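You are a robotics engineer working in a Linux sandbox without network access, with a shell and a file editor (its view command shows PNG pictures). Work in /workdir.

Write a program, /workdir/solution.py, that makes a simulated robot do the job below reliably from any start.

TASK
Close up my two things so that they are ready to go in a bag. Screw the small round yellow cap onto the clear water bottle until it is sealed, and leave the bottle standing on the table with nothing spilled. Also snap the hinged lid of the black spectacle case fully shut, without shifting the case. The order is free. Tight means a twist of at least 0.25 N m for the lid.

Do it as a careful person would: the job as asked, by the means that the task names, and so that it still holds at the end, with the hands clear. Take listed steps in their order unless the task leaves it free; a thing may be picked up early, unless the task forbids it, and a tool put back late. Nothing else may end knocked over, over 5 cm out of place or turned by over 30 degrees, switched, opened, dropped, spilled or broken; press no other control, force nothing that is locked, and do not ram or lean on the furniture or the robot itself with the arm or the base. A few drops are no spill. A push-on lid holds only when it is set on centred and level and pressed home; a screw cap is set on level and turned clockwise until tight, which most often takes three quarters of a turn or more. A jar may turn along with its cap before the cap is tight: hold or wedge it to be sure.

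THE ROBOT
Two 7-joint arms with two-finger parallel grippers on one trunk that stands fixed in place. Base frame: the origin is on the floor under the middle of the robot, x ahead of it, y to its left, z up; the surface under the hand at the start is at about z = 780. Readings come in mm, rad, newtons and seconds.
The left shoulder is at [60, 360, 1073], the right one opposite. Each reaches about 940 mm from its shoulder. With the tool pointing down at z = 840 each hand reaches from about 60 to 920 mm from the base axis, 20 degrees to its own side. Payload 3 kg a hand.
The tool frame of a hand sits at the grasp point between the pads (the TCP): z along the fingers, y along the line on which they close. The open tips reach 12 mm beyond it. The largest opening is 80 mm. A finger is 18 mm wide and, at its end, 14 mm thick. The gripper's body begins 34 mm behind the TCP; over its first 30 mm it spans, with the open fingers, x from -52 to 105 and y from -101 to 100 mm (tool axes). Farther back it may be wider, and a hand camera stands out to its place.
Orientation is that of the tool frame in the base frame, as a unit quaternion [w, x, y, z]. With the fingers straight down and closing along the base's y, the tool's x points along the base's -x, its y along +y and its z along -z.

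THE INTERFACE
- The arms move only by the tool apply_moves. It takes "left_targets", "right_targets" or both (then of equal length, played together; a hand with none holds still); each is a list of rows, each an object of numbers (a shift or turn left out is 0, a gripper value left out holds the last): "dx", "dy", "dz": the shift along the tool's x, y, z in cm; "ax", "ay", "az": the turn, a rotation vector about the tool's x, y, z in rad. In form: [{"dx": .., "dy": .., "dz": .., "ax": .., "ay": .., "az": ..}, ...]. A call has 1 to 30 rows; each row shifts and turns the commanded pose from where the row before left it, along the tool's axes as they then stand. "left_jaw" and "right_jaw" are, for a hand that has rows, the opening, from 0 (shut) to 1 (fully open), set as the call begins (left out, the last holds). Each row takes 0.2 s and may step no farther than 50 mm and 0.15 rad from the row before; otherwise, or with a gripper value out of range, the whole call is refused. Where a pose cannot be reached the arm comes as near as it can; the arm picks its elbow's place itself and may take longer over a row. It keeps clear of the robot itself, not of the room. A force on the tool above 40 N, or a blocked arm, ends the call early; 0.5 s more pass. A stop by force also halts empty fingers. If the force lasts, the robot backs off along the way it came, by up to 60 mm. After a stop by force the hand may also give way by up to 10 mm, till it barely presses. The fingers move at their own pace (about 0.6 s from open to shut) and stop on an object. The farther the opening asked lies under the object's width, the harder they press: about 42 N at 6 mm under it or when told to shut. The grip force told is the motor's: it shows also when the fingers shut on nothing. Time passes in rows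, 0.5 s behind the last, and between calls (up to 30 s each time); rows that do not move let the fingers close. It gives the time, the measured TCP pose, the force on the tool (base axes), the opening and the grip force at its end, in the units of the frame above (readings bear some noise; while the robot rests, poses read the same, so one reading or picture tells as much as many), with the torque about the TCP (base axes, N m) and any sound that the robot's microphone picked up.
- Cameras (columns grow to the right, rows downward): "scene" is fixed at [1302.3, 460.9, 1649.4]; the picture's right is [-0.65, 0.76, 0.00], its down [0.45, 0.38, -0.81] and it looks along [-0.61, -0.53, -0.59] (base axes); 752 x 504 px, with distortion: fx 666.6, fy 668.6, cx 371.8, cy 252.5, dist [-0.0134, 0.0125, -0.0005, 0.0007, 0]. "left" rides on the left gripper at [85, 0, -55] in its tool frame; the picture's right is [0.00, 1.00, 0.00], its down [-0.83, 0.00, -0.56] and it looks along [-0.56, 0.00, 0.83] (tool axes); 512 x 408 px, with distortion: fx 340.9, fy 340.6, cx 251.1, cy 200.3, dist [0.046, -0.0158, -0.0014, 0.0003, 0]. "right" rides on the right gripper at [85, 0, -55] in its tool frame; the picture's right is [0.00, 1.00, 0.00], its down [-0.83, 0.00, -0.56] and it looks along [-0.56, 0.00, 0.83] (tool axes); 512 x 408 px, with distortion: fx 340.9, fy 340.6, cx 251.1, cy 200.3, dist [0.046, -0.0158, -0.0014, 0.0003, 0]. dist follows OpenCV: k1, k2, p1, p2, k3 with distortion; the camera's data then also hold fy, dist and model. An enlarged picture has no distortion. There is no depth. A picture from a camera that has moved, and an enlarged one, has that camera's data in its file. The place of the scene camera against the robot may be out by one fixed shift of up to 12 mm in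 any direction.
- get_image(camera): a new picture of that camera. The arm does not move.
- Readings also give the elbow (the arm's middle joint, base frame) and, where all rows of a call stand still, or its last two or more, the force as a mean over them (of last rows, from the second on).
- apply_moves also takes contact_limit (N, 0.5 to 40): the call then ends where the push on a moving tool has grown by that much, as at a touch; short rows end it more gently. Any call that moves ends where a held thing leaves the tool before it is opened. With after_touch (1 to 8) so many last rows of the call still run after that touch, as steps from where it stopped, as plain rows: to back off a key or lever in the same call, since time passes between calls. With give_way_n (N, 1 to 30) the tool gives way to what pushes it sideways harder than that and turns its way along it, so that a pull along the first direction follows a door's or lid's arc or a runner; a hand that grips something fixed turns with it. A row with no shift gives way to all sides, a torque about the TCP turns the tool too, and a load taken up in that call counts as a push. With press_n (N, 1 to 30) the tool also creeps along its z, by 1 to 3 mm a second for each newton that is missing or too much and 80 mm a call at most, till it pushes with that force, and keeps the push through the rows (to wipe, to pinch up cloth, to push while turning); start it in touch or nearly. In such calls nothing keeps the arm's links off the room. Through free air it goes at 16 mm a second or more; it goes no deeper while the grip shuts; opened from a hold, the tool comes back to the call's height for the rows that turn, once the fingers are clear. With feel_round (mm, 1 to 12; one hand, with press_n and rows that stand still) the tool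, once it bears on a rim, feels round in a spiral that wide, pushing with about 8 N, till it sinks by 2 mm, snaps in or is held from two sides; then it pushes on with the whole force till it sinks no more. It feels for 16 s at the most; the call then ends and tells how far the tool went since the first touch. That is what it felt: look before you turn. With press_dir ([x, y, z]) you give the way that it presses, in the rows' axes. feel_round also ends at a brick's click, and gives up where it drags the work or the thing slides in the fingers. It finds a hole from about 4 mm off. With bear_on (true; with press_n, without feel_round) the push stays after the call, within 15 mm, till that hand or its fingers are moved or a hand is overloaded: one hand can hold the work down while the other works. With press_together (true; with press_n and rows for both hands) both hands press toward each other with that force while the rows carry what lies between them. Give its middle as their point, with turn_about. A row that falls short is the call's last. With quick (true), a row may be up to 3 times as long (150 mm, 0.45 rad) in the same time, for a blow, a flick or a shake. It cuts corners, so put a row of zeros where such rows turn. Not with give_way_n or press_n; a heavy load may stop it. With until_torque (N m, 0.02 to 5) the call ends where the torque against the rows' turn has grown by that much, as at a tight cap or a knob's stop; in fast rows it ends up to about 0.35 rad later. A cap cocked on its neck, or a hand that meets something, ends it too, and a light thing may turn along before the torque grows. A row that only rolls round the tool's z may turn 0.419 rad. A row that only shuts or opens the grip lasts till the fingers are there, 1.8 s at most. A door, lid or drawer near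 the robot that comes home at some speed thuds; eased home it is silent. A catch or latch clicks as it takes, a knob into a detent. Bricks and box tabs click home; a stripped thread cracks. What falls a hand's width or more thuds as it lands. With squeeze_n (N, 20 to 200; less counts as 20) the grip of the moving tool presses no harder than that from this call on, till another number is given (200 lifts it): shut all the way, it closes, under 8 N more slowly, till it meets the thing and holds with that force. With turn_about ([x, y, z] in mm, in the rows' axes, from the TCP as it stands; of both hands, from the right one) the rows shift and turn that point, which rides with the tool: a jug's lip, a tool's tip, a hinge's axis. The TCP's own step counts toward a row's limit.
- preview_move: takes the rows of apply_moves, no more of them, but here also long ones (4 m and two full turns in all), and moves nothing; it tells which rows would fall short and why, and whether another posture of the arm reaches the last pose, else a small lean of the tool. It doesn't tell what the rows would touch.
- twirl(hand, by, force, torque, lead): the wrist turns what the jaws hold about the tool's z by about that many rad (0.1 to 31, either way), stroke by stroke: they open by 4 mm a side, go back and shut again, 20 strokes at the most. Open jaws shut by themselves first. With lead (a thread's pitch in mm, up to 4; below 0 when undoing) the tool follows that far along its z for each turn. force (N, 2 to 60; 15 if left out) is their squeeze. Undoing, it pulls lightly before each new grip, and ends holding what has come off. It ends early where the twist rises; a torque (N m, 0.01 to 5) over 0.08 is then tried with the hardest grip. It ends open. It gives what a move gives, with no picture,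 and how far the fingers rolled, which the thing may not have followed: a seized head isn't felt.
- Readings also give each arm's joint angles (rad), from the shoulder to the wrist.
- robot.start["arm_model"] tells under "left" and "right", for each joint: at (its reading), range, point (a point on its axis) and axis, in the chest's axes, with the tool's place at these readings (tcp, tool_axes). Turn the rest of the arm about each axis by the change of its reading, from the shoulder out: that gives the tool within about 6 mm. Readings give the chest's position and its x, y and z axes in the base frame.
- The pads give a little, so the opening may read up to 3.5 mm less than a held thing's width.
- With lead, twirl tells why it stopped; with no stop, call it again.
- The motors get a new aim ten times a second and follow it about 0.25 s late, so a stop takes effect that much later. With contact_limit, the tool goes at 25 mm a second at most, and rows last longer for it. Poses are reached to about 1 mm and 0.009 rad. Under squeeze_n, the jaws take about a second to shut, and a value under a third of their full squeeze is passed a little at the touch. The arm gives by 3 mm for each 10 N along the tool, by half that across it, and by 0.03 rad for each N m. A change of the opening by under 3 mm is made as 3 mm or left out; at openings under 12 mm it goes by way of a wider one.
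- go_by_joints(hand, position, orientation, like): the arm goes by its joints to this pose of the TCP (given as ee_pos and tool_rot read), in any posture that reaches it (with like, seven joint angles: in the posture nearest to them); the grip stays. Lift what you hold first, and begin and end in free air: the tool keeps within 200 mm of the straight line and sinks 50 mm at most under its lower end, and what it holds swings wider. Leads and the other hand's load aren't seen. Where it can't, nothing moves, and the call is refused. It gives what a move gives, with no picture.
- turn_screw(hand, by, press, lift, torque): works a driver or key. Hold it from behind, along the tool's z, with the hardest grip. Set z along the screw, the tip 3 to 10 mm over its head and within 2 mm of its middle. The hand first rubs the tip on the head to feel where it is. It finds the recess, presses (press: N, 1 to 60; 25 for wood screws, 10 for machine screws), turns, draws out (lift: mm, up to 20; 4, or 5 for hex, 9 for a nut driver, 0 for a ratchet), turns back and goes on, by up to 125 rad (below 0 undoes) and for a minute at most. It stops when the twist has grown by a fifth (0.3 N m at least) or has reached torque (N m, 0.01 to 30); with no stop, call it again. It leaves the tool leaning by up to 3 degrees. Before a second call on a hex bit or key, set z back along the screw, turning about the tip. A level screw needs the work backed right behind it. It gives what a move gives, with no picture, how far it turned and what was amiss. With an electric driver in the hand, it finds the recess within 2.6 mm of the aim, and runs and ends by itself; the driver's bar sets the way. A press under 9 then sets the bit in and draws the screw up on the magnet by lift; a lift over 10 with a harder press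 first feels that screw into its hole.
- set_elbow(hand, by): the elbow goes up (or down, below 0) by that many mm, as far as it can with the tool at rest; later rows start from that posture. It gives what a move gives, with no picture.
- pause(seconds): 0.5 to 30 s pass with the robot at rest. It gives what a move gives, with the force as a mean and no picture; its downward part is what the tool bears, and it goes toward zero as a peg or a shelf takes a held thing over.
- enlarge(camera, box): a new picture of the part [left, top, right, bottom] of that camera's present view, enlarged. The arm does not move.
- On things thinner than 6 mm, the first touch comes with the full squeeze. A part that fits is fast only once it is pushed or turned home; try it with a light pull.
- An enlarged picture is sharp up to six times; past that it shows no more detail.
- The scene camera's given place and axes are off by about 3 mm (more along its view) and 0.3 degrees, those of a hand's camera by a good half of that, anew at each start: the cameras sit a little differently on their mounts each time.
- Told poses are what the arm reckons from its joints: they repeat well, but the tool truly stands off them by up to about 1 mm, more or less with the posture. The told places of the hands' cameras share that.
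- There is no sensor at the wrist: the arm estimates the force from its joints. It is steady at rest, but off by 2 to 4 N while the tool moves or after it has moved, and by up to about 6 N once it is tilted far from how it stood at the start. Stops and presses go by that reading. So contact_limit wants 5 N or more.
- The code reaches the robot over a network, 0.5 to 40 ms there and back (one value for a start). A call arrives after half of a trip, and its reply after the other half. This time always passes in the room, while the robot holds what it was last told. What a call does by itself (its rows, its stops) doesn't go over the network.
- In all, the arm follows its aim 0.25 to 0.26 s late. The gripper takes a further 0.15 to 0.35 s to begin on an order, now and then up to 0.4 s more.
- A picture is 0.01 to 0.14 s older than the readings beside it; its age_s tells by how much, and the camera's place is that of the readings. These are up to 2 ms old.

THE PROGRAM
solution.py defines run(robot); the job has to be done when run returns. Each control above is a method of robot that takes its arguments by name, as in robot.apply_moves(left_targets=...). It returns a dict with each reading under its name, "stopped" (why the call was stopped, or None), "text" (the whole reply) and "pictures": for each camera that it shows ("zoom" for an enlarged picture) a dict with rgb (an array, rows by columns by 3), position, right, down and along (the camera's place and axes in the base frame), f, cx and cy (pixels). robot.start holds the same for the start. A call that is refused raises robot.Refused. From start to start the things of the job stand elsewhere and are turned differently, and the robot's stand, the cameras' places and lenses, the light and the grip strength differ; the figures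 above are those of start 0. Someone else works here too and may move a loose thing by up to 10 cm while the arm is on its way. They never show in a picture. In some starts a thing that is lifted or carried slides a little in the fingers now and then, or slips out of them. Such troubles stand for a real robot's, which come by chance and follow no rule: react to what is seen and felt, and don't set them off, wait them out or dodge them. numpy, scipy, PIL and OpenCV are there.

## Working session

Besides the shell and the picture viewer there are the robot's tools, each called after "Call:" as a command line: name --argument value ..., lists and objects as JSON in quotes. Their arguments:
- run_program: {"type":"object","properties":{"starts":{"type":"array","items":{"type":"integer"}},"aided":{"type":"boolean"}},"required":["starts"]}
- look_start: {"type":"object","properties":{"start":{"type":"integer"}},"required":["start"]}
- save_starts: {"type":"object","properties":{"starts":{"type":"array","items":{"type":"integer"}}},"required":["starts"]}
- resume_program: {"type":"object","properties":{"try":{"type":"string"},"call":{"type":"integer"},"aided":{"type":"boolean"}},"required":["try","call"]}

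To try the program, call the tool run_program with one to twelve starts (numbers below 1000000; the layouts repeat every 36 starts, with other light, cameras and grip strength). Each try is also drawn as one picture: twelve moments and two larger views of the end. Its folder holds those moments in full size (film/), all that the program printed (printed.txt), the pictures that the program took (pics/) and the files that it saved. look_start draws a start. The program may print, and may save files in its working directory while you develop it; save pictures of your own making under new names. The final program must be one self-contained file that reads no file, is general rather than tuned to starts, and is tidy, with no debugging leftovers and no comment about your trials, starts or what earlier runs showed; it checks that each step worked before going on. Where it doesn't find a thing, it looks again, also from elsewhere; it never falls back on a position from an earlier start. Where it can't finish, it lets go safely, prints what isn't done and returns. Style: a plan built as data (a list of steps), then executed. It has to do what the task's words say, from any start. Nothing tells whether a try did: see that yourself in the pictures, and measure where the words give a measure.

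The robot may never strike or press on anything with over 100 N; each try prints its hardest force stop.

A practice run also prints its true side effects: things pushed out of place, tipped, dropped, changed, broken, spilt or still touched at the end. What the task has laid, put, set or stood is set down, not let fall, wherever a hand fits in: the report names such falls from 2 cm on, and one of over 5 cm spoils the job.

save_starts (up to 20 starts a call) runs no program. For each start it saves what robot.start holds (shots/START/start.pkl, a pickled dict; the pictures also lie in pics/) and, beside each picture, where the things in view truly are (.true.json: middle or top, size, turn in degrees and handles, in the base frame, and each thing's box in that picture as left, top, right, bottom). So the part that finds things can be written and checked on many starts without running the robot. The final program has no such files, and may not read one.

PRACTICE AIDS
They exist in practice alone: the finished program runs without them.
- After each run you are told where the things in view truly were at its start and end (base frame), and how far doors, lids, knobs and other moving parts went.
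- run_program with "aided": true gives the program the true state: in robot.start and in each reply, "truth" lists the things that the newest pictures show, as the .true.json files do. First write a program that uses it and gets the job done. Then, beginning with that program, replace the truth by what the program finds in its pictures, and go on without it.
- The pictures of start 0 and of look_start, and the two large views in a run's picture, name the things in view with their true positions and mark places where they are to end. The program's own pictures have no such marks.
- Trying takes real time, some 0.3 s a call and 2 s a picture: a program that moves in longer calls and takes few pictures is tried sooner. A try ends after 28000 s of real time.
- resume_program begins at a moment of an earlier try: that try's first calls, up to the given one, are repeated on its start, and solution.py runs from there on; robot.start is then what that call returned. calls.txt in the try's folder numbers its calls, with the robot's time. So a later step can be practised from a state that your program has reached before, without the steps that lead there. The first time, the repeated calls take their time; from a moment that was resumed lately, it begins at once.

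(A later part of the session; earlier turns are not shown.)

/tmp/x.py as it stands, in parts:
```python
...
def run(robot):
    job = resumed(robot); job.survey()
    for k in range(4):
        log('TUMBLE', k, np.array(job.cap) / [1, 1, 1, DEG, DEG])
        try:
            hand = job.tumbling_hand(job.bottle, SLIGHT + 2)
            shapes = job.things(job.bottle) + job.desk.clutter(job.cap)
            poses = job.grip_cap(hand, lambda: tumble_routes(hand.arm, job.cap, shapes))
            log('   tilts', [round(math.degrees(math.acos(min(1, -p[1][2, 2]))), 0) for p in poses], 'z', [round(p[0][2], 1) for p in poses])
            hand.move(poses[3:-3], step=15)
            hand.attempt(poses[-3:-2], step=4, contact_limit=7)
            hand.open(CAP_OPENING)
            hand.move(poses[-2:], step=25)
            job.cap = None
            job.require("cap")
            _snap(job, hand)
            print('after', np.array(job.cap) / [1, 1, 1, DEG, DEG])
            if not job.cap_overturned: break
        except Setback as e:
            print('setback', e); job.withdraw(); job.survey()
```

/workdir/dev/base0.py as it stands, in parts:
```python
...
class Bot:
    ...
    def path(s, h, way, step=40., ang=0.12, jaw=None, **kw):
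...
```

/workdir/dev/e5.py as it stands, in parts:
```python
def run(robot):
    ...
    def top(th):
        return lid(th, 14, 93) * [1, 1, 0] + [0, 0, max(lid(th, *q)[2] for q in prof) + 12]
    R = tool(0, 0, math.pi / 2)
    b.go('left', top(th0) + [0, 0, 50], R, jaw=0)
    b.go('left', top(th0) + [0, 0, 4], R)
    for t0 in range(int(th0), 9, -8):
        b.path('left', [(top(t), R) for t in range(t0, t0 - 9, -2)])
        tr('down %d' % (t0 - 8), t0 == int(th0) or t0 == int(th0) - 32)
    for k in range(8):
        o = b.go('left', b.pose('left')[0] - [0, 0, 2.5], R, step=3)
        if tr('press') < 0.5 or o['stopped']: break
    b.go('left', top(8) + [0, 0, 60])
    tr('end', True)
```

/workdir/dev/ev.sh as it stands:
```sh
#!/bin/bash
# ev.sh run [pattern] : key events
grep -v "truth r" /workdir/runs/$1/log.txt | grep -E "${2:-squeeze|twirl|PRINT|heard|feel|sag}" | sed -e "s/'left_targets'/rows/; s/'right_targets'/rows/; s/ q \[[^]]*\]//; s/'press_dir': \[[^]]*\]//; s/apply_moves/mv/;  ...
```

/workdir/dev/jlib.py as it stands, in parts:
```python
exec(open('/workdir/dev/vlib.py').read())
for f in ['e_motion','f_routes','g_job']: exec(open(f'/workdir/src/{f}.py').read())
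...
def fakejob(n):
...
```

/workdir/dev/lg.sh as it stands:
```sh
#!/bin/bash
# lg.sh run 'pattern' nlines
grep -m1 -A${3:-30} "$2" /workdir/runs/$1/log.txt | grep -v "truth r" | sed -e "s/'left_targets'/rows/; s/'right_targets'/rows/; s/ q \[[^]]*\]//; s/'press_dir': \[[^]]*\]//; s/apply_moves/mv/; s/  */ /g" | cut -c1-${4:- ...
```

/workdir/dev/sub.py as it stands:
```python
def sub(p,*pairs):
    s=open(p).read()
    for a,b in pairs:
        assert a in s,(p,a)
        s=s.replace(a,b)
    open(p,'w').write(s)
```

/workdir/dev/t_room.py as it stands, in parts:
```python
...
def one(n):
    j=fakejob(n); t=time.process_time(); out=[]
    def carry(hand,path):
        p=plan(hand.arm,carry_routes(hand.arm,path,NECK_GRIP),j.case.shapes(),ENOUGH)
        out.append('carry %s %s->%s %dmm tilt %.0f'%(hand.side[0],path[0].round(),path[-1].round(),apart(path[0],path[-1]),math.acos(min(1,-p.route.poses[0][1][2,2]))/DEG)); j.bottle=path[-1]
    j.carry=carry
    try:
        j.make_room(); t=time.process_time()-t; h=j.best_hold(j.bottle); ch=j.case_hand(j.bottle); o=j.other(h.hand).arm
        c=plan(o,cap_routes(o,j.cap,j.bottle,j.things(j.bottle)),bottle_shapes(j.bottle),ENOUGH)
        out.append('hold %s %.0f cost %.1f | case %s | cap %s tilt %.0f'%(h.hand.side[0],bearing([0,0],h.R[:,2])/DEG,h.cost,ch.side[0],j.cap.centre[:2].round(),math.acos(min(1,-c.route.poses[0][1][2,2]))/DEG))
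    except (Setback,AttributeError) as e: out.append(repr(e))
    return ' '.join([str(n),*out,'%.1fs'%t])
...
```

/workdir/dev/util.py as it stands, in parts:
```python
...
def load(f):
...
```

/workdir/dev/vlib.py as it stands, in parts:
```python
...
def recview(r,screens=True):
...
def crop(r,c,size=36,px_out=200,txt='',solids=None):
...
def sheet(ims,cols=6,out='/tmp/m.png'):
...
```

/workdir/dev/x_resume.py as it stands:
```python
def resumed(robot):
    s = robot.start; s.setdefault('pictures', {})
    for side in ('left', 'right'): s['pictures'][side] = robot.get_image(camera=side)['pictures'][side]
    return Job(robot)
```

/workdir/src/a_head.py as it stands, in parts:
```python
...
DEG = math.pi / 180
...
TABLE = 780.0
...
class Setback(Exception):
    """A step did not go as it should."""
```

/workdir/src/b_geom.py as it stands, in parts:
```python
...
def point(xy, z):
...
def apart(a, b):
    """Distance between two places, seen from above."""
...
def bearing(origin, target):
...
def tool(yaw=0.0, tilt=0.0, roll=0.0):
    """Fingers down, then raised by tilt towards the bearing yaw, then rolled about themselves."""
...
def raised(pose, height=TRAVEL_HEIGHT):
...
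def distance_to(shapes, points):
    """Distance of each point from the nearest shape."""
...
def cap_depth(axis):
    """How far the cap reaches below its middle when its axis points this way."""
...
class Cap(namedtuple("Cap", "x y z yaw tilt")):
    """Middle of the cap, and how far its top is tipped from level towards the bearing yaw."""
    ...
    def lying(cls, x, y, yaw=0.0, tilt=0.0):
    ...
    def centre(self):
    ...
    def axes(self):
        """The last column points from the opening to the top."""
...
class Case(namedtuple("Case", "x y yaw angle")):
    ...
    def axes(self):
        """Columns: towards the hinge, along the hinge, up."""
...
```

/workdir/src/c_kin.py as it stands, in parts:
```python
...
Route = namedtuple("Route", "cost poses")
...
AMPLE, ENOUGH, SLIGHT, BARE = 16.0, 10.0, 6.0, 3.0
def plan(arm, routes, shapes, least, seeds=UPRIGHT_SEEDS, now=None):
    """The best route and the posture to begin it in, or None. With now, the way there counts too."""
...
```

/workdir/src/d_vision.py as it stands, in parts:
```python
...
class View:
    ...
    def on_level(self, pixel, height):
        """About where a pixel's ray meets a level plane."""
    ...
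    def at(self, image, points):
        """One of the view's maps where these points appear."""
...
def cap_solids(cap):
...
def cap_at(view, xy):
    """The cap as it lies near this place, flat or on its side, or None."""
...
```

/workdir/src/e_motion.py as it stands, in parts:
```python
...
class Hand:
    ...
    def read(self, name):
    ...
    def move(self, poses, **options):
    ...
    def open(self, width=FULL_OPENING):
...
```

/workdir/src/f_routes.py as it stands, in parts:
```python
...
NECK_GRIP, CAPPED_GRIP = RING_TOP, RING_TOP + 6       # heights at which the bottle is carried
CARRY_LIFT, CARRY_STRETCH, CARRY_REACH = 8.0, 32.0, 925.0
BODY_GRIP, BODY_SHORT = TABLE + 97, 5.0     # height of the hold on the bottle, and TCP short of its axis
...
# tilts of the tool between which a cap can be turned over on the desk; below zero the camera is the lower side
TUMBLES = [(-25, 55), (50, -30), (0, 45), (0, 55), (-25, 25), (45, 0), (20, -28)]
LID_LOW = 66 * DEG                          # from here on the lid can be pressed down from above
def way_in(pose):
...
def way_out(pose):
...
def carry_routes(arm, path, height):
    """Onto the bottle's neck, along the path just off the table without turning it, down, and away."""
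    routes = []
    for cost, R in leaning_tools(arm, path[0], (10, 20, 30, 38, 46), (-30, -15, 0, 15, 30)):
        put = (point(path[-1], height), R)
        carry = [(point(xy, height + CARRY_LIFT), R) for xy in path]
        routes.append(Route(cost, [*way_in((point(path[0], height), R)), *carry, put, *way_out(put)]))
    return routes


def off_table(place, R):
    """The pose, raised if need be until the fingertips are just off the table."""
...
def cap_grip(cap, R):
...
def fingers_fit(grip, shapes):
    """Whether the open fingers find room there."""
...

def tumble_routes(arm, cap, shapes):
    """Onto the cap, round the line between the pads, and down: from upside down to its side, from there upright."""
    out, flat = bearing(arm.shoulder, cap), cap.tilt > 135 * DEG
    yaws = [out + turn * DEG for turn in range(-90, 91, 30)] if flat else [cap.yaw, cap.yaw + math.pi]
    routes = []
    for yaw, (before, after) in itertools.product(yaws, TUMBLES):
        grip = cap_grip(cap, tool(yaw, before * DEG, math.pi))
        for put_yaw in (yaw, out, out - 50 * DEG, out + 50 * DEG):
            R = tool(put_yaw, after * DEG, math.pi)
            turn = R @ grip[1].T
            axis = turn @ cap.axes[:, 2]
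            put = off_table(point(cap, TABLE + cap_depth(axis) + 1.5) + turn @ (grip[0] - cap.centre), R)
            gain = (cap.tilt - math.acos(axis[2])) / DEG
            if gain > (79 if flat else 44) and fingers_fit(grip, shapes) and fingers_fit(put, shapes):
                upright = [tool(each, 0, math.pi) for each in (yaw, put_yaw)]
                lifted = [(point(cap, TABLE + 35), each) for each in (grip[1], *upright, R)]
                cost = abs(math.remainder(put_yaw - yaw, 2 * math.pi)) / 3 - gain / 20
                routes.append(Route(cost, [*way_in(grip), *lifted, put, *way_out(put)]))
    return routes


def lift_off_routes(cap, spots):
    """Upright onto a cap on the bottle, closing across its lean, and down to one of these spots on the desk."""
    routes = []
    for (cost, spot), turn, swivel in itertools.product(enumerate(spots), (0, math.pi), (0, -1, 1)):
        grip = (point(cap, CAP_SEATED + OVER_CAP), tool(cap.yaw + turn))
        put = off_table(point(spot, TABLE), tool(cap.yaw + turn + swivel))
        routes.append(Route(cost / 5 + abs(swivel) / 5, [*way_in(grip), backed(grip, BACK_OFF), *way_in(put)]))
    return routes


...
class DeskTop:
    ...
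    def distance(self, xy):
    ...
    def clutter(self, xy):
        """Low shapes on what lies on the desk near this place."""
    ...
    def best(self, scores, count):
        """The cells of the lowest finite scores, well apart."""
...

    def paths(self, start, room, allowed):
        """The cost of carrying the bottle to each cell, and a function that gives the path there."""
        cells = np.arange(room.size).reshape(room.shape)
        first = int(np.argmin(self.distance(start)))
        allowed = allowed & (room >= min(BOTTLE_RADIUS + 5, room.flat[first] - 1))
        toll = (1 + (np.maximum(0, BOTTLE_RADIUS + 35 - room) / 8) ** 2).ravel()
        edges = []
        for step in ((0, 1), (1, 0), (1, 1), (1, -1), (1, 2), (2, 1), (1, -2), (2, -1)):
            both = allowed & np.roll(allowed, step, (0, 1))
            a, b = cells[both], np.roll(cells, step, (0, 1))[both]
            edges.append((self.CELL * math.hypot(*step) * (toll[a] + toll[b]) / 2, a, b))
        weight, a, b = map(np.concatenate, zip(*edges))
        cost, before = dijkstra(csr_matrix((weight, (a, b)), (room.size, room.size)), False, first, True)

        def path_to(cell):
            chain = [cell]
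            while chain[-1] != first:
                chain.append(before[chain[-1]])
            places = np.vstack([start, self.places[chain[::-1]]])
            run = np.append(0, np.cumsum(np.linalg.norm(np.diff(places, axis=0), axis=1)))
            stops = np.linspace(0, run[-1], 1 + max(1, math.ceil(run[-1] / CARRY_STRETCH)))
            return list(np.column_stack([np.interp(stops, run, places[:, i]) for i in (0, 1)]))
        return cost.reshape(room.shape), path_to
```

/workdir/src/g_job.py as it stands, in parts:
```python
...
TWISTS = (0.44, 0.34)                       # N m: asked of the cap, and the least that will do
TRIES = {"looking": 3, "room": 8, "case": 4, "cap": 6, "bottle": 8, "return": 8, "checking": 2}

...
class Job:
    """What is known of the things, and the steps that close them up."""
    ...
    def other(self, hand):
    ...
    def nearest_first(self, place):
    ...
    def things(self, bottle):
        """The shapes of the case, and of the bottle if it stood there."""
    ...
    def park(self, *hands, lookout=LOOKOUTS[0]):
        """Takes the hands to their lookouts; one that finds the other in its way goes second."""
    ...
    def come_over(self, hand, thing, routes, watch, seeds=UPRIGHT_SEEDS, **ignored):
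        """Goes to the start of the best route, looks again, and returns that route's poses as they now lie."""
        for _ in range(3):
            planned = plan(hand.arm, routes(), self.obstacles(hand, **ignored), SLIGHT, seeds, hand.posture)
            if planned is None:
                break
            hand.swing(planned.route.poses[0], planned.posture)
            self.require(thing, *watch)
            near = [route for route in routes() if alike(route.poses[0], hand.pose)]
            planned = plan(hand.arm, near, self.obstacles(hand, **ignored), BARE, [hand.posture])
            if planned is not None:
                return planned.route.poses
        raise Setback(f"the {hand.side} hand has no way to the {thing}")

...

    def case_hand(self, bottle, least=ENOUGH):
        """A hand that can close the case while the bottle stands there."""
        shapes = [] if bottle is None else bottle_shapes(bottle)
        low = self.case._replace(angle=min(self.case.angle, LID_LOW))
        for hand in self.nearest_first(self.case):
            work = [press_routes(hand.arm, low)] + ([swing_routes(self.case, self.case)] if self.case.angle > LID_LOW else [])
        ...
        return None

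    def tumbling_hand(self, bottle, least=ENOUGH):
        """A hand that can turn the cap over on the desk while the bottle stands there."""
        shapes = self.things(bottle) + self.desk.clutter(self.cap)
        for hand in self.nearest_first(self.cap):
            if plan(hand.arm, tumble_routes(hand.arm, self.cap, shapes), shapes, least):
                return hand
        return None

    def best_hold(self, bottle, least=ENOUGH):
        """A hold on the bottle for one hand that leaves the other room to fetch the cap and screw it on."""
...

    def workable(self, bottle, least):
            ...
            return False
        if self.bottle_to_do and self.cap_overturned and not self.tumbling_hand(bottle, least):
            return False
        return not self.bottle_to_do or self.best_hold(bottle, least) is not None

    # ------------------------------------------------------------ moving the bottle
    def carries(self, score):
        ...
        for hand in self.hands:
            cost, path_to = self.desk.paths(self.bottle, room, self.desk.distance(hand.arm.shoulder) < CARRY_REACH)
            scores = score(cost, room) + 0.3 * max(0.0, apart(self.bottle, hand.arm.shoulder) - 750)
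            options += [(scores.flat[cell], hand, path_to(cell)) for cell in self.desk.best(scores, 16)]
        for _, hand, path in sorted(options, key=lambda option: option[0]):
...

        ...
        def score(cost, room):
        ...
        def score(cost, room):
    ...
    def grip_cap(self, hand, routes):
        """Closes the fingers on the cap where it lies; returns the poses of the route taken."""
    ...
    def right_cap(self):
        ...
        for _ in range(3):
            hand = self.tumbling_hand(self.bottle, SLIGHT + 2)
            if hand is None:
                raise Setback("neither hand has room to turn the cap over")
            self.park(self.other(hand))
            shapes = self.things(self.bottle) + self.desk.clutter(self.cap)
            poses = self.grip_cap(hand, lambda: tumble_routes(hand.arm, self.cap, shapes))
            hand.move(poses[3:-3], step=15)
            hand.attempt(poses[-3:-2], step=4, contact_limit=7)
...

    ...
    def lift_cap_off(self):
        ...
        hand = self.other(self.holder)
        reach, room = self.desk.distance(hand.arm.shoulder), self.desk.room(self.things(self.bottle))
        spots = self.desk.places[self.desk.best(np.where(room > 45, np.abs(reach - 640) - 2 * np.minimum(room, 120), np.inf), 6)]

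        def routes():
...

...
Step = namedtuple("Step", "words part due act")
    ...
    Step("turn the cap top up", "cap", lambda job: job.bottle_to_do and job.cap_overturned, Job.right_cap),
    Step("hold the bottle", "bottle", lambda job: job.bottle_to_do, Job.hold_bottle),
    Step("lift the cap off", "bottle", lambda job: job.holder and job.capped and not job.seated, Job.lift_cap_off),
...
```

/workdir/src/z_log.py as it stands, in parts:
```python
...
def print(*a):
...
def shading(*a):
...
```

```bash
cd /workdir; python - <<'E'
import sys; sys.path.insert(0,'/workdir/dev')
from sub import sub
sub('src/f_routes.py',("(10, 20, 30, 38, 46), (-30,","(10, 20, 30, 38, 46, 54), (-30,"),("32.0, 925.0","32.0, 912.0"))
sub('src/g_job.py',('''            cost, path_to = self.desk.paths(self.bottle, room, self.desk.distance(hand.arm.shoulder) < CARRY_REACH)
            scores = score(cost, room) + 0.3 * max(0.0, apart(self.bottle, hand.arm.shoulder) - 750)
''','''            far = apart(self.bottle, hand.arm.shoulder)
            cost, path_to = self.desk.paths(self.bottle, room, self.desk.distance(hand.arm.shoulder) < max(CARRY_REACH, far + 4))
            scores = score(cost, room) + 0.3 * max(0.0, far - 750)
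'''))
E
cat runs/032_start7/log.txt | cut -c1-220
cat > /tmp/t.py <<'E'
exec(open('/workdir/dev/jlib.py').read())
j=fakejob(7); j.case=j.case._replace(angle=0); j.bottle=np.array([733,-168.]); j.cap=Cap.lying(749,-44,0,math.pi)
for h in j.hands:
    sh=j.things(j.bottle); rt=tumble_routes(h.arm,j.cap,sh); t=time.time()
    print(len(rt),[bool(plan(h.arm,rt,s,l)) for s in ([],sh,sh+j.desk.clutter(j.cap)) for l in (3,8)],time.time()-t)
E
python /tmp/t.py
```

```text
     truth l B [[733.0, -168.0, 886.0], 178.0, 0] L [[790.0, 261.0, 817.0], -0.0]
     truth r B [[733.0, -168.0, 886.0], 178.0, 0] L [[790.0, 261.0, 817.0], -0.0]
     shading 0.45
  LOOK ('bottle', 'case', 'cap') missing [] case [ 791.1  263.2 -179.4   -1.1] bottle [ 734.7 -168. ] cap [752.7 -40.  786.5 185.4 180. ] cpu 1.9
TUMBLE 0 [752.7 -40.  786.5 185.4 180. ]
56 [False, False, False, False, False, False] 0.8762481212615967
56 [True, True, False, False, False, False] 0.9420464038848877
```

```bash
cd /workdir; python - <<'E'
import sys; sys.path.insert(0,'/workdir/dev')
from sub import sub
s=open('src/f_routes.py').read()
a=s.index('def tumble_routes('); b=s.index('def lift_off_routes(')
s=s[:a]+'''def tumble_routes(arm, cap, spots, shapes):
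    """Onto the cap, low over the desk to one of the spots, round the line between the pads, and down.

    That takes it from upside down to its side, and from there to top up.
    """
    flat, routes = cap.tilt > 135 * DEG, []
    yaws = np.arange(-180, 180, 30) * DEG if flat else [cap.yaw, cap.yaw + math.pi]
    for yaw, (before, after), (rank, spot) in itertools.product(yaws, TUMBLES, enumerate(spots)):
        grip = cap_grip(cap, tool(yaw, before * DEG, math.pi))
        for put_yaw in (yaw, *(bearing(arm.shoulder, spot) + turn * DEG for turn in (-60, 0, 60))):
            R = tool(put_yaw, after * DEG, math.pi)
            turn = R @ grip[1].T
            axis = turn @ cap.axes[:, 2]
            gain = (cap.tilt - math.acos(axis[2])) / DEG
            if gain > (79 if flat else 44) and fingers_fit(grip, shapes):
                put = off_table(point(spot, TABLE + cap_depth(axis) + 1.5) + turn @ (grip[0] - cap.centre), R)
                stages = [grip[1], tool(yaw, 0, math.pi), tool(put_yaw, 0, math.pi), R]
                lifted = [raised(grip, TABLE + 35), *((point(spot, TABLE + 35), stage) for stage in stages)]
                cost = rank / 4 + abs(math.remainder(put_yaw - yaw, 2 * math.pi)) / 3 - gain / 20
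                routes.append(Route(cost, [*way_in(grip), *lifted, put, *way_out(put)]))
    return routes


'''+s[b:]
s=s.replace('''    def paths(self''','''    def spots(self, arm, near, shapes):
        """Bare places near that one, within the arm's easy reach, that a straight way over the desk leads to."""
        room = self.room(shapes)
        scores = np.abs(self.distance(arm.shoulder) - 640) + self.distance(near) / 2 - 2 * np.minimum(room, 120)
        spots = self.places[self.best(np.where(room > 45, scores, np.inf), 20)]
        ways = [room.flat[[np.argmin(self.distance(xy)) for xy in np.linspace(near[:2], spot, 12)]] for spot in spots]
        return [spot for spot, way in zip(spots, ways) if way.min() >= min(35, way[0] - 2)][:4]

    def paths(self''')
open('src/f_routes.py','w').write(s)
sub('src/g_job.py',('''    def tumbling_hand(self, bottle, least=ENOUGH):
        """A hand that can turn the cap over on the desk while the bottle stands there."""
        shapes = self.things(bottle) + self.desk.clutter(self.cap)
        for hand in self.nearest_first(self.cap):
            if plan(hand.arm, tumble_routes(hand.arm, self.cap, shapes), shapes, least):
                return hand
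        return None
''','''    def best_tumble(self, bottle, least):
        """A hand that can turn the cap over while the bottle stands there, and the spots to do it at."""
        shapes = self.things(bottle) + self.desk.clutter(self.cap)
        for hand in self.nearest_first(self.cap):
            spots = self.desk.spots(hand.arm, self.cap, self.things(bottle))
            if plan(hand.arm, tumble_routes(hand.arm, self.cap, spots, shapes), shapes, least):
                return hand, spots
        return None
'''),
('''        if self.bottle_to_do and self.cap_overturned and not self.tumbling_hand(bottle, least):
            return False
        return not self.bottle_to_do or self.best_hold(bottle, least) is not None
''','''        best = self.best_tumble if self.cap_overturned else self.best_hold
        return not self.bottle_to_do or best(bottle, least) is not None
'''),
('''            hand = self.tumbling_hand(self.bottle, SLIGHT + 2)
            if hand is None:
                raise Setback("neither hand has room to turn the cap over")
            self.park(self.other(hand))
            shapes = self.things(self.bottle) + self.desk.clutter(self.cap)
            poses = self.grip_cap(hand, lambda: tumble_routes(hand.arm, self.cap, shapes))
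''','''            hand, spots = self.best_tumble(self.bottle, SLIGHT + 2) or (None, None)
            if hand is None:
                raise Setback("neither hand has room to turn the cap over")
            self.park(self.other(hand))
            poses = self.grip_cap(hand, lambda: tumble_routes(hand.arm, self.cap, spots, self.things(self.bottle)))
'''),
('''        reach, room = self.desk.distance(hand.arm.shoulder), self.desk.room(self.things(self.bottle))
        spots = self.desk.places[self.desk.best(np.where(room > 45, np.abs(reach - 640) - 2 * np.minimum(room, 120), np.inf), 6)]
''','''        spots = self.desk.spots(hand.arm, self.bottle, self.things(self.bottle))
'''),
('''    Step("hold the bottle",''','''    Step("make room for the bottle", "room", lambda job: job.bottle_to_do, Job.make_room),
    Step("hold the bottle",'''),
("def case_hand(self, bottle, least=ENOUGH)","def case_hand(self, bottle, least)"),("def best_hold(self, bottle, least=ENOUGH)","def best_hold(self, bottle, least)"))
sub('dev/t_room.py',("j.best_hold(j.bottle)","j.best_hold(j.bottle,ENOUGH)"),("j.case_hand(j.bottle)","j.case_hand(j.bottle,ENOUGH)"))
sub('/tmp/x1.py',("hand = job.tumbling_hand(job.bottle, SLIGHT + 2)","hand, spots = job.best_tumble(job.bottle, SLIGHT + 2)"),("tumble_routes(hand.arm, job.cap, shapes)","tumble_routes(hand.arm, job.cap, spots, shapes)"))
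E
cat dev/x_resume.py /tmp/x1.py > /tmp/x.py; ./build.sh dev /tmp/x.py
cat > /tmp/t.py <<'E'
exec(open('/workdir/dev/jlib.py').read())
def one(seed):
    rng=np.random.default_rng(seed)
    j=fakejob(7); j.case=j.case._replace(angle=0); j.bottle=np.array([733,-168.]); j.snapped=True
    while True:
        c=Cap.lying(rng.uniform(660,900),rng.uniform(-200,150),rng.uniform(-3.14,3.14),rng.choice([math.pi,math.pi/2]))
        if distance_to(j.things(j.bottle),c.centre[None])[0]>18: break
    j.cap=c; t=time.process_time(); r=j.best_tumble(j.bottle,8)
    return '%s %s %.1fs'%(np.array(c)/[1,1,1,DEG,DEG], r and (r[0].side,r[1][0]),time.process_time()-t)
import multiprocessing as mp
with mp.Pool(2) as P:
    for s in P.imap(one,range(24)): print(s,flush=True)
E
OMP_NUM_THREADS=1 python /tmp/t.py
```

```text
[ 812.9 -105.6  786.5 -165.2  180. ] None 2.3s
[ 782.8  132.7  796.  -128.    90. ] ('left', array([760.,  60.])) 0.7s
[722.8 -95.5 786.5 113.1 180. ] ('left', array([760.,  -4.])) 1.6s
[ 680.6 -117.1  796.   108.4   90. ] ('left', array([760.,  24.])) 1.0s
[886.3 -21.  796.  171.4  90. ] None 1.0s
[853.2  82.8 796.    5.5  90. ] None 0.9s
[789.2 -79.9 796.  -47.1  90. ] None 0.9s
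[810.  114.  796.   99.2  90. ] None 0.9s
[738.5 145.5 796.  -65.2  90. ] None 0.9s
[868.9 -99.6 796.   37.1  90. ] None 1.0s
[ 889.4 -127.3  796.   118.2   90. ] None 1.0s
[690.9 -25.3 796.   36.5  90. ] ('right', array([760., -16.])) 0.5s
[ 720.2  131.4  786.5 -111.8  180. ] ('left', array([712., 116.])) 1.2s
[867.6  99.4 796.  111.9  90. ] None 0.9s
[859.4 -73.7 786.5  72.9 180. ] None 2.4s
[826.3  85.5 786.5 -56.  180. ] ('left', array([760.,  56.])) 1.2s
[ 796.1  -49.2  796.  -146.1   90. ] None 0.9s
[ 862.8 -143.7  796.    20.8   90. ] None 1.0s
[755.8  51.1 786.5 -78.9 180. ] ('left', array([760.,  56.])) 1.3s
[760.9 124.1 796.  -81.4  90. ] ('left', array([760.,  60.])) 0.5s
[ 727.2  -38.6  786.5 -136.1  180. ] ('right', array([748., -28.])) 1.1s
[847.5  12.  786.5  75.5 180. ] ('left', array([760.,  56.])) 1.2s
[770.2 145.7 796.  126.5  90. ] None 0.4s
[ 826.5   24.5  796.  -133.6   90. ] ('right', array([760., -16.])) 0.9s
```

Call:
resume_program --try "028_start7" --call 129 --aided true

```text
start 7: the program crashed; ended at 206 s after 49 calls; force stops 0; side effects: water was pushed out of place; picture: runs/033_start7/film.png
truly, at the start (base frame, mm): water bottle middle [790.0, 130.0, 886.0], turned -177.0 degrees; spectacle case lid middle [865.0, 261.0, 848.0], turned to 100.0 degrees (shut 0.0, open 100.0); lid middle [790.0, 11.0, 786.0], turned -90.0 degrees
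truly, at the end (base frame, mm): water bottle middle [733.0, -168.0, 886.0], turned 178.0 degrees; spectacle case lid middle [790.0, 261.0, 817.0], turned to -0.0 degrees (shut 0.0, open 100.0)
truly, parts that move: spectacle case lid turns from 0 (shut) to 100 (open) degrees: 100 at the start, -0 to 100 on the way, -0 at the end; middle table drawer slides from 0 (shut) to 330 (open) mm: 0 at the start, 0 to 0 on the way, 0 at the end; kitchen scale tare button slides from 0 (shut) to 2 (open) mm: -0 at the start, -0 to -0 on the way, -0 at the end; poetry book cover turns from 0 (shut) to 180 (open) degrees: -0 at the start, -0 to -0 on the way, -0 at the end; left table drawer slides from 0 (shut) to 330 (open) mm: 0 at the start, 0 to 0 on the way, 0 at the end
setback the right hand was stopped: stopped in row 29 (right hand): the held thing left the tool; the commanded pose is now the measured one
after [751.3  -7.  796.  -33.6  90. ]
Traceback (most recent call last):
  File "solution.py", line 1707, in run
    hand, spots = job.best_tumble(job.bottle, SLIGHT + 2)
    ^^^^^^^^^^^
TypeError: cannot unpack non-iterable NoneType object
```

```bash
cd /workdir; dev/lg.sh 033_start7 "TUMBLE" 75 200 | grep -v "truth l" | cut -c1-200
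```

```text
TUMBLE 0 [752.5 -40.1 786.5 186.8 180. ]
 150.8 r mv {rows: 1, 'right_jaw': 0.65} tcp [ 450.4 -275.2 1300.4] w 52.0 g 0.0 F [ 0.3 -0.2 -0.5]
 154.9 r go_by_joints {} tcp [ 730.3 -26.8 1067.9] w 52.0 g 0.0 F [-2.5 -0.1 1.1]
 shading 0.42
 LOOK ('cap', 'case') missing [] case [789.7 260.3 0.7 -0.8] bottle [ 734.7 -168. ] cap [752.5 -40.1 786.5 186.8 180. ] cpu 0.5
 157.8 r mv {rows: 8} tcp [728.7 -27.7 846.9] w 52.0 g 0.0 F [-0.8 -0.9 0.5]
 shading 0.45
 LOOK ('cap',) missing [] case [789.7 260.3 0.7 -0.8] bottle [ 734.7 -168. ] cap [751.6 -44. 786.5 183.7 180. ] cpu 0.4
 159.7 r mv {rows: 5} tcp [747.9 -43.6 797. ] w 52.0 g 0.0 F [-1.1 -1.6 1.4]
 161.6 r mv {rows: 1, 'right_jaw': 0.0, 'squeeze_n': 25} tcp [748.1 -43.5 797.3] w 30.9 g 23.4 F [-1.5 -1.6 1.7]
 tilts [25.0, 25.0, 25.0, 25.0, 25.0, 0.0, 0.0, 55.0, 55.0, 55.0, 55.0] z [np.float64(1068.0), np.float64(846.7), np.float64(796.9), np.float64(815.0), np.float64(815.0), np.float64(815.0), np.float64
 168.0 r mv {rows: 30} tcp [750.9 -17.7 815. ] w 12.9 g 0.1 F [-2.1 0.4 1.4] stopped in row 29 (right hand): the held thing left the tool; the commanded pose is now the measured one
PRINT setback the right hand was stopped: stopped in row 29 (right hand): the held thing left the tool; the commanded pose is now the measured one
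 169.1 r mv {rows: 1, 'right_jaw': 0.47375} tcp [750.8 -17.7 815. ] w 37.7 g 0.0 F [-1.5 -0.3 0.9]
 171.2 r mv {rows: 8} tcp [ 751.6 -18.2 1067.7] w 37.7 g 0.0 F [ 0.3 -0.5 -0.5]
 174.4 r go_by_joints {} tcp [ 449.8 -275.2 1299.8] w 37.7 g 0.1 F [0.6 0. 0.4]
 shading 0.47
 LOOK ('bottle', 'case', 'cap') missing [] case [790.7 262.2 0.7 -1.9] bottle [ 734.8 -168.2] cap [754.6 -24.2 786.5 177. 180. ] cpu 0.6
TUMBLE 1 [754.6 -24.2 786.5 177. 180. ]
 177.3 r mv {rows: 1, 'right_jaw': 0.65} tcp [ 450.1 -275. 1299.9] w 52.0 g 0.1 F [ 0.4 -1.1 1. ]
 181.5 r go_by_joints {} tcp [ 732.2 -11.1 1068.2] w 52.0 g 0.1 F [-0.6 -0.7 2.1]
 shading 0.42
 LOOK ('cap', 'case') missing [] case [789.7 260.6 0.7 -2. ] bottle [ 734.8 -168.2] cap [754.6 -24.2 786.5 177. 180. ] cpu 0.5
 184.3 r mv {rows: 8} tcp [731.7 -10.4 847. ] w 52.0 g 0.1 F [-2.7 -0.2 -0.9]
 shading 0.45
 LOOK ('cap',) missing [] case [789.7 260.6 0.7 -2. ] bottle [ 734.8 -168.2] cap [753.6 -27.8 786.5 189.7 180. ] cpu 0.4
 186.3 r mv {rows: 5} tcp [750.3 -25.7 797.1] w 52.0 g 0.0 F [-0.7 -0.5 1.5]
 188.1 r mv {rows: 1, 'right_jaw': 0.0, 'squeeze_n': 25} tcp [750.3 -25.4 797.2] w 30.9 g 23.0 F [-0.8 0.1 1.3]
 tilts [25.0, 25.0, 25.0, 25.0, 25.0, 0.0, 0.0, 55.0, 55.0, 55.0, 55.0] z [np.float64(1068.0), np.float64(846.7), np.float64(796.9), np.float64(815.0), np.float64(815.0), np.float64(815.0), np.float64
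 194.6 r mv {rows: 30} tcp [751. -15.7 815.4] w 30.6 g 21.7 F [-0.8 1. 1. ]
 197.3 r mv {rows: 11} tcp [750.7 -14.7 815.7] w 30.6 g 22.2 F [-1.1 -0.3 2.1]
 198.6 r mv {rows: 4, 'contact_limit': 7} tcp [743.1 -9.8 802.8] w 30.6 g 22.3 F [-0.5 -0.3 2.2]
 199.7 r mv {rows: 1, 'right_jaw': 0.65} tcp [743. -9.7 802.8] w 51.7 g 0.0 F [-0.6 -0.3 2.3]
 202.8 r mv {rows: 13} tcp [ 706.2 14.1 1067.2] w 51.7 g 0.1 F [0. 0.2 1. ]
 shading 0.35
 LOOK ('cap',) missing [] case [789.7 260.6 0.7 -2. ] bottle [ 734.8 -168.2] cap [751.3 -7. 796. -33.6 90. ] cpu 0.4
 206.0 r go_by_joints {} tcp [ 450. -275.4 1300.5] w 51.7 g 0.1 F [ 0.3 -0.9 0. ]
PRINT after [751.3 -7. 796. -33.6 90. ]
TUMBLE 2 [751.3 -7. 796. -33.6 90. ]
```

View /workdir/runs/033_start7/film.png

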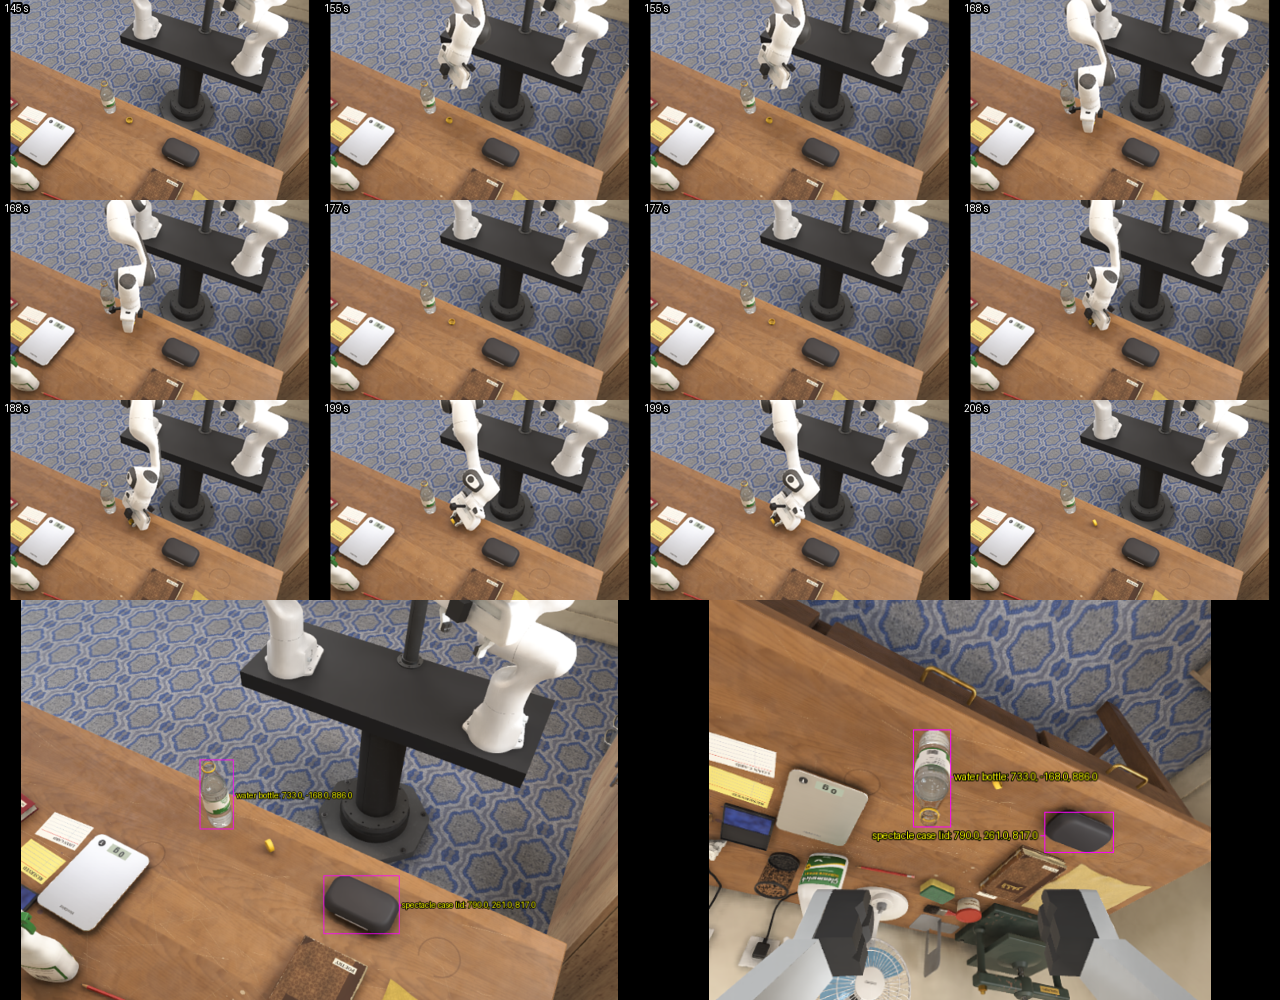

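```bash
cd /workdir; python - <<'E'
import sys; sys.path.insert(0,'/workdir/dev')
from sub import sub
sub('src/f_routes.py',
("scores = np.abs(self.distance(arm.shoulder) - 640) + self.distance(near) / 2 - 2 * np.minimum(room, 120)",
 "scores = 3 * np.maximum(0, self.distance(arm.shoulder) - 700) + self.distance(near) / 2 - 2 * np.minimum(room, 90)"),
("np.where(room > 45, scores, np.inf), 20)","np.where(room > 50, scores, np.inf), 30)"),
("way[0] - 2)][:4]","way[0] - 2)][:5]"),
("TUMBLES = [(-25, 55), (50, -30), (0, 45), (0, 55), (-25, 25), (45, 0), (20, -28)]","TUMBLES = [(-25, 55), (50, -30), (0, 45), (10, 55), (-25, 25), (45, 0), (20, -28), (35, 35)]"),
("            if gain > (79 if flat else 44) and fingers_fit(grip, shapes):","            fetched = before == after and not flat and apart(spot, cap) > 40\n            if (fetched or gain > (79 if flat else 44)) and fingers_fit(grip, shapes):"),
("/ 3 - gain / 20","/ 3 - gain / 8"),
("    That takes it from upside down to its side, and from there to top up.\n","    That takes it from upside down to its side, and from there to top up. From far out it may only be fetched.\n"))
sub('src/g_job.py',('"cap": 6, "bottle": 8','"cap": 12, "bottle": 10'),("hand.move(poses[3:-3], step=15)","hand.move(poses[3:-3], step=20, turn=0.15)"),("        for _ in range(3):\n            hand, spots","        for _ in range(4):\n            hand, spots"))
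sub('/tmp/x1.py',("hand.move(poses[3:-3], step=15)","hand.move(poses[3:-3], step=20, turn=0.15)"),("range(4)","range(8)"))
E
cat dev/x_resume.py /tmp/x1.py > /tmp/x.py; ./build.sh dev /tmp/x.py;OMP_NUM_THREADS=1 python /tmp/t.py
```

```text
multiprocessing.pool.RemoteTraceback: 
"""
Traceback (most recent call last):
  File "/tmp/t.py", line 8, in one
    j.cap=c; t=time.process_time(); r=j.best_tumble(j.bottle,8)
                                      ~~~~~~~~~~~~~^^^^^^^^^^^^
  File "<string>", line 203, in best_tumble
  File "<string>", line 88, in tumble_routes
ValueError: math domain error
"""

The above exception was the direct cause of the following exception:

Traceback (most recent call last):
  File "/tmp/t.py", line 12, in <module>
    for s in P.imap(one,range(24)): print(s,flush=True)
             ~~~~~~^^^^^^^^^^^^^^^
ValueError: math domain error
```

Call:
resume_program --try "028_start7" --call 129 --aided true

```text
start 7: the program crashed; ended at 148 s after 6 calls; force stops 0; side effects: water was pushed out of place; picture: runs/034_start7/film.png
truly, at the start (base frame, mm): water bottle middle [790.0, 130.0, 886.0], turned -177.0 degrees; spectacle case lid middle [865.0, 261.0, 848.0], turned to 100.0 degrees (shut 0.0, open 100.0); lid middle [790.0, 11.0, 786.0], turned -90.0 degrees
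truly, at the end (base frame, mm): water bottle middle [733.0, -168.0, 886.0], turned 178.0 degrees; spectacle case lid middle [790.0, 261.0, 817.0], turned to -0.0 degrees (shut 0.0, open 100.0)
truly, parts that move: spectacle case lid turns from 0 (shut) to 100 (open) degrees: 100 at the start, -0 to 100 on the way, -0 at the end
Traceback (most recent call last):
  File "solution.py", line 1708, in run
    hand, spots = job.best_tumble(job.bottle, SLIGHT + 2)
                  ~~~~~~~~~~~~~~~^^^^^^^^^^^^^^^^^^^^^^^^
  File "solution.py", line 1254, in best_tumble
    if plan(hand.arm, tumble_routes(hand.arm, self.cap, spots, shapes), shapes, least):
                      ~~~~~~~~~~~~~^^^^^^^^^^^^^^^^^^^^^^^^^^^^^^^^^^^
  File "solution.py", line 895, in tumble_routes
    gain = (cap.tilt - math.acos(axis[2])) / DEG
                       ~~~~~~~~~^^^^^^^^^
ValueError: math domain error
```

```bash
cd /workdir; sed -i 's/gain = (cap.tilt - math.acos(axis\[2\])) \/ DEG/gain = (cap.tilt - math.atan2(math.hypot(axis[0], axis[1]), axis[2])) \/ DEG/' src/f_routes.py
cat dev/x_resume.py /tmp/x1.py > /tmp/x.py; ./build.sh dev /tmp/x.py;OMP_NUM_THREADS=1 python /tmp/t.py
```

```text
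[ 812.9 -105.6  786.5 -165.2  180. ] None 3.1s
[ 782.8  132.7  796.  -128.    90. ] ('left', array([716., 108.])) 1.0s
[722.8 -95.5 786.5 113.1 180. ] ('left', array([712., 104.])) 2.1s
[ 680.6 -117.1  796.   108.4   90. ] ('right', array([700., -80.])) 0.7s
[886.3 -21.  796.  171.4  90. ] None 1.5s
[853.2  82.8 796.    5.5  90. ] ('left', array([716., 108.])) 0.8s
[789.2 -79.9 796.  -47.1  90. ] None 1.4s
[810.  114.  796.   99.2  90. ] None 1.4s
[738.5 145.5 796.  -65.2  90. ] None 1.2s
[868.9 -99.6 796.   37.1  90. ] None 1.5s
[ 889.4 -127.3  796.   118.2   90. ] None 1.6s
[690.9 -25.3 796.   36.5  90. ] ('right', array([700., -76.])) 0.6s
[ 720.2  131.4  786.5 -111.8  180. ] ('left', array([712., 116.])) 1.5s
[867.6  99.4 796.  111.9  90. ] None 1.3s
[859.4 -73.7 786.5  72.9 180. ] None 3.0s
[826.3  85.5 786.5 -56.  180. ] ('left', array([716., 108.])) 1.5s
[ 796.1  -49.2  796.  -146.1   90. ] None 1.3s
[ 862.8 -143.7  796.    20.8   90. ] None 1.5s
[755.8  51.1 786.5 -78.9 180. ] ('left', array([716., 108.])) 1.8s
[760.9 124.1 796.  -81.4  90. ] ('left', array([716., 108.])) 0.7s
[ 727.2  -38.6  786.5 -136.1  180. ] ('right', array([700., -76.])) 1.5s
[847.5  12.  786.5  75.5 180. ] ('left', array([716., 108.])) 1.7s
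[770.2 145.7 796.  126.5  90. ] None 0.6s
[ 826.5   24.5  796.  -133.6   90. ] ('right', array([700., -76.])) 1.4s
```

Call:
resume_program --try "028_start7" --call 129 --aided true

```text
start 7: the program ran to its end; ended at 270 s after 120 calls; force stops 0; side effects: water was pushed out of place; picture: runs/035_start7/film.png
truly, at the start (base frame, mm): water bottle middle [790.0, 130.0, 886.0], turned -177.0 degrees; spectacle case lid middle [865.0, 261.0, 848.0], turned to 100.0 degrees (shut 0.0, open 100.0); lid middle [790.0, 11.0, 786.0], turned -90.0 degrees
truly, at the end (base frame, mm): water bottle middle [733.0, -168.0, 886.0], turned 178.0 degrees; spectacle case lid middle [790.0, 261.0, 817.0], turned to -0.0 degrees (shut 0.0, open 100.0)
truly, parts that move: spectacle case lid turns from 0 (shut) to 100 (open) degrees: 100 at the start, -0 to 100 on the way, -0 at the end; middle table drawer slides from 0 (shut) to 330 (open) mm: 0 at the start, 0 to 0 on the way, 0 at the end; kitchen scale tare button slides from 0 (shut) to 2 (open) mm: -0 at the start, -0 to -0 on the way, -0 at the end; poetry book cover turns from 0 (shut) to 180 (open) degrees: -0 at the start, -0 to -0 on the way, -0 at the end; left table drawer slides from 0 (shut) to 330 (open) mm: 0 at the start, 0 to 0 on the way, 0 at the end
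after [696.5  -9.7 796.  -30.9  90. ]
setback the right hand has no way to the cap
setback the cap doesn't lie as it did
setback the cap doesn't lie as it did
setback the cap doesn't lie as it did
after [681.2  -5.7 786.5  13.6   0. ]
```

```bash
cd /workdir; dev/ev.sh 035_start7 "TUMBLE|PRINT|LOOK|shading|tilts|go_by|contact" 200 | sed 's/case \[.*bottle \[[^]]*\]//; s/ z \[np.*//' | tail -62
cat > /tmp/t.py <<'E'
exec(open('/workdir/dev/vlib.py').read())
_r=recs
def recs(run):
    R=pickle.load(open(f'/workdir/runs/{run}/recs.pkl','rb'))
    F=sorted(glob.glob(f'/workdir/runs/{run}/pics/*.png'),key=lambda f:int(f.split('/')[-1].split('_')[0]))[-len(R):]
    for r,f in zip(R,F): r['file'],r['run'],r['pic']=f,'028_start7',f.split('/')[-1][:-4]
    return R
ims=[]
for r in recs('035_start7'):
    if r['name']!='enlarge': continue
    v=recview(r); xy=v.on_level(np.array([256,204.]),TABLE+10)
    if apart(xy,[700,-10])>40: continue
    c=cap_at(v,xy)
    if c: ims.append(crop(r,c.centre,30,200,'%d %d %.2f'%(c.yaw/DEG%360,c.tilt/DEG,shading(v,c)),cap_solids(c)))
print(len(ims)); sheet(ims[:24],6)
E
python /tmp/t.py
```

```text
 tilts [25.0, 25.0, 25.0, 25.0, 25.0, 0.0, 0.0, 55.0, 55.0, 55.0, 55.0]
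 171.8 r mv  tcp [691.1 -6.7 802.7] w 30.9 g 23.2
 shading 0.31
 LOOK ('cap',) missing []  cap [696.5 -9.7 796. -30.9 90. ]
 179.2 r go_by_joints  tcp [ 449.6 -275. 1300.1] w 52.0 g 0.0
PRINT after [696.5 -9.7 796. -30.9 90. ]
TUMBLE 1 [696.5 -9.7 796. -30.9 90. ]
 184.6 r go_by_joints  tcp [ 696.5 -9.6 1067.7] w 52.0 g 0.0
 shading 0.25
 LOOK ('cap', 'case') missing []  cap [696.8 -9.6 796. 148.6 90. ]
 188.1 r go_by_joints  tcp [ 660.4 12.9 1067.9] w 52.0 g 0.0
 shading 0.26
 LOOK ('cap', 'case') missing []  cap [696.9 -10. 796. -31.4 90. ]
 191.2 r go_by_joints  tcp [ 696.5 -10.1 1067.3] w 52.0 g 0.1
 shading 0.23
 LOOK ('cap', 'case') missing []  cap [697. -9.8 796. 148.9 90. ]
PRINT setback the right hand has no way to the cap
 196.0 r go_by_joints  tcp [ 449.1 -274.8 1299.8] w 76.8 g 0.0
 shading 0.47
 LOOK ('bottle', 'case', 'cap') missing []  cap [697. -9.8 796. 148.9 90. ]
TUMBLE 2 [697. -9.8 796. 148.9 90. ]
 203.0 r go_by_joints  tcp [ 674.7 3.9 1067.5] w 52.0 g 0.0
 shading 0.36
 LOOK ('cap', 'case') missing []  cap [697. -9.8 796. 148.9 90. ]
 shading 0.55
 LOOK ('cap',) missing []  cap [698.5 -10.3 796. -32.3 90. ]
PRINT setback the cap doesn't lie as it did
 212.5 r go_by_joints  tcp [ 450. -274.6 1299.6] w 76.8 g 0.1
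 shading 0.49
 LOOK ('bottle', 'case', 'cap') missing []  cap [698.5 -10.3 796. -32.3 90. ]
TUMBLE 3 [698.5 -10.3 796. -32.3 90. ]
 219.1 r go_by_joints  tcp [ 698.2 -10.3 1067.6] w 51.7 g 0.0
 shading 0.18
 LOOK ('cap', 'case') missing []  cap [697.3 -10.1 796. -31. 90. ]
 shading 0.22
 LOOK ('cap',) missing []  cap [696.5 -9.3 796. 149.2 90. ]
PRINT setback the cap doesn't lie as it did
 228.9 r go_by_joints  tcp [ 450.1 -275.2 1299.8] w 76.8 g 0.0
 shading 0.47
 LOOK ('bottle', 'case', 'cap') missing []  cap [696.5 -9.3 796. 149.2 90. ]
TUMBLE 4 [696.5 -9.3 796. 149.2 90. ]
 236.1 r go_by_joints  tcp [ 674.7 4.6 1067.8] w 51.7 g 0.0
 shading 0.37
 LOOK ('cap', 'case') missing []  cap [696.5 -9.3 796. 149.2 90. ]
 shading 0.56
 LOOK ('cap',) missing []  cap [698.3 -10.1 796. -32.2 90. ]
PRINT setback the cap doesn't lie as it did
 245.5 r go_by_joints  tcp [ 449.7 -275.1 1300.8] w 76.8 g 0.0
 shading 0.48
 LOOK ('bottle', 'case', 'cap') missing []  cap [698.3 -10.1 796. -32.2 90. ]
TUMBLE 5 [698.3 -10.1 796. -32.2 90. ]
 252.4 r go_by_joints  tcp [ 698.3 -10.3 1068.2] w 53.4 g 0.0
 shading 0.17
 LOOK ('cap', 'case') missing []  cap [697.2 -10. 796. -31.2 90. ]
 shading 0.16
 LOOK ('cap',) missing []  cap [697.1 -10.1 796. -31.3 90. ]
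 tilts [0.0, 0.0, 0.0, 0.0, 0.0, 0.0, 0.0, 45.0, 45.0, 45.0, 45.0]
 262.8 r mv  tcp [697.2 -9.4 802.2] w 30.9 g 22.5
 shading 0.06
 LOOK ('cap',) missing []  cap [681.2 -5.7 786.5 13.6 0. ]
 269.9 r go_by_joints  tcp [ 449.7 -275.5 1300.1] w 52.0 g 0.0
PRINT after [681.2 -5.7 786.5 13.6 0. ]
21
```

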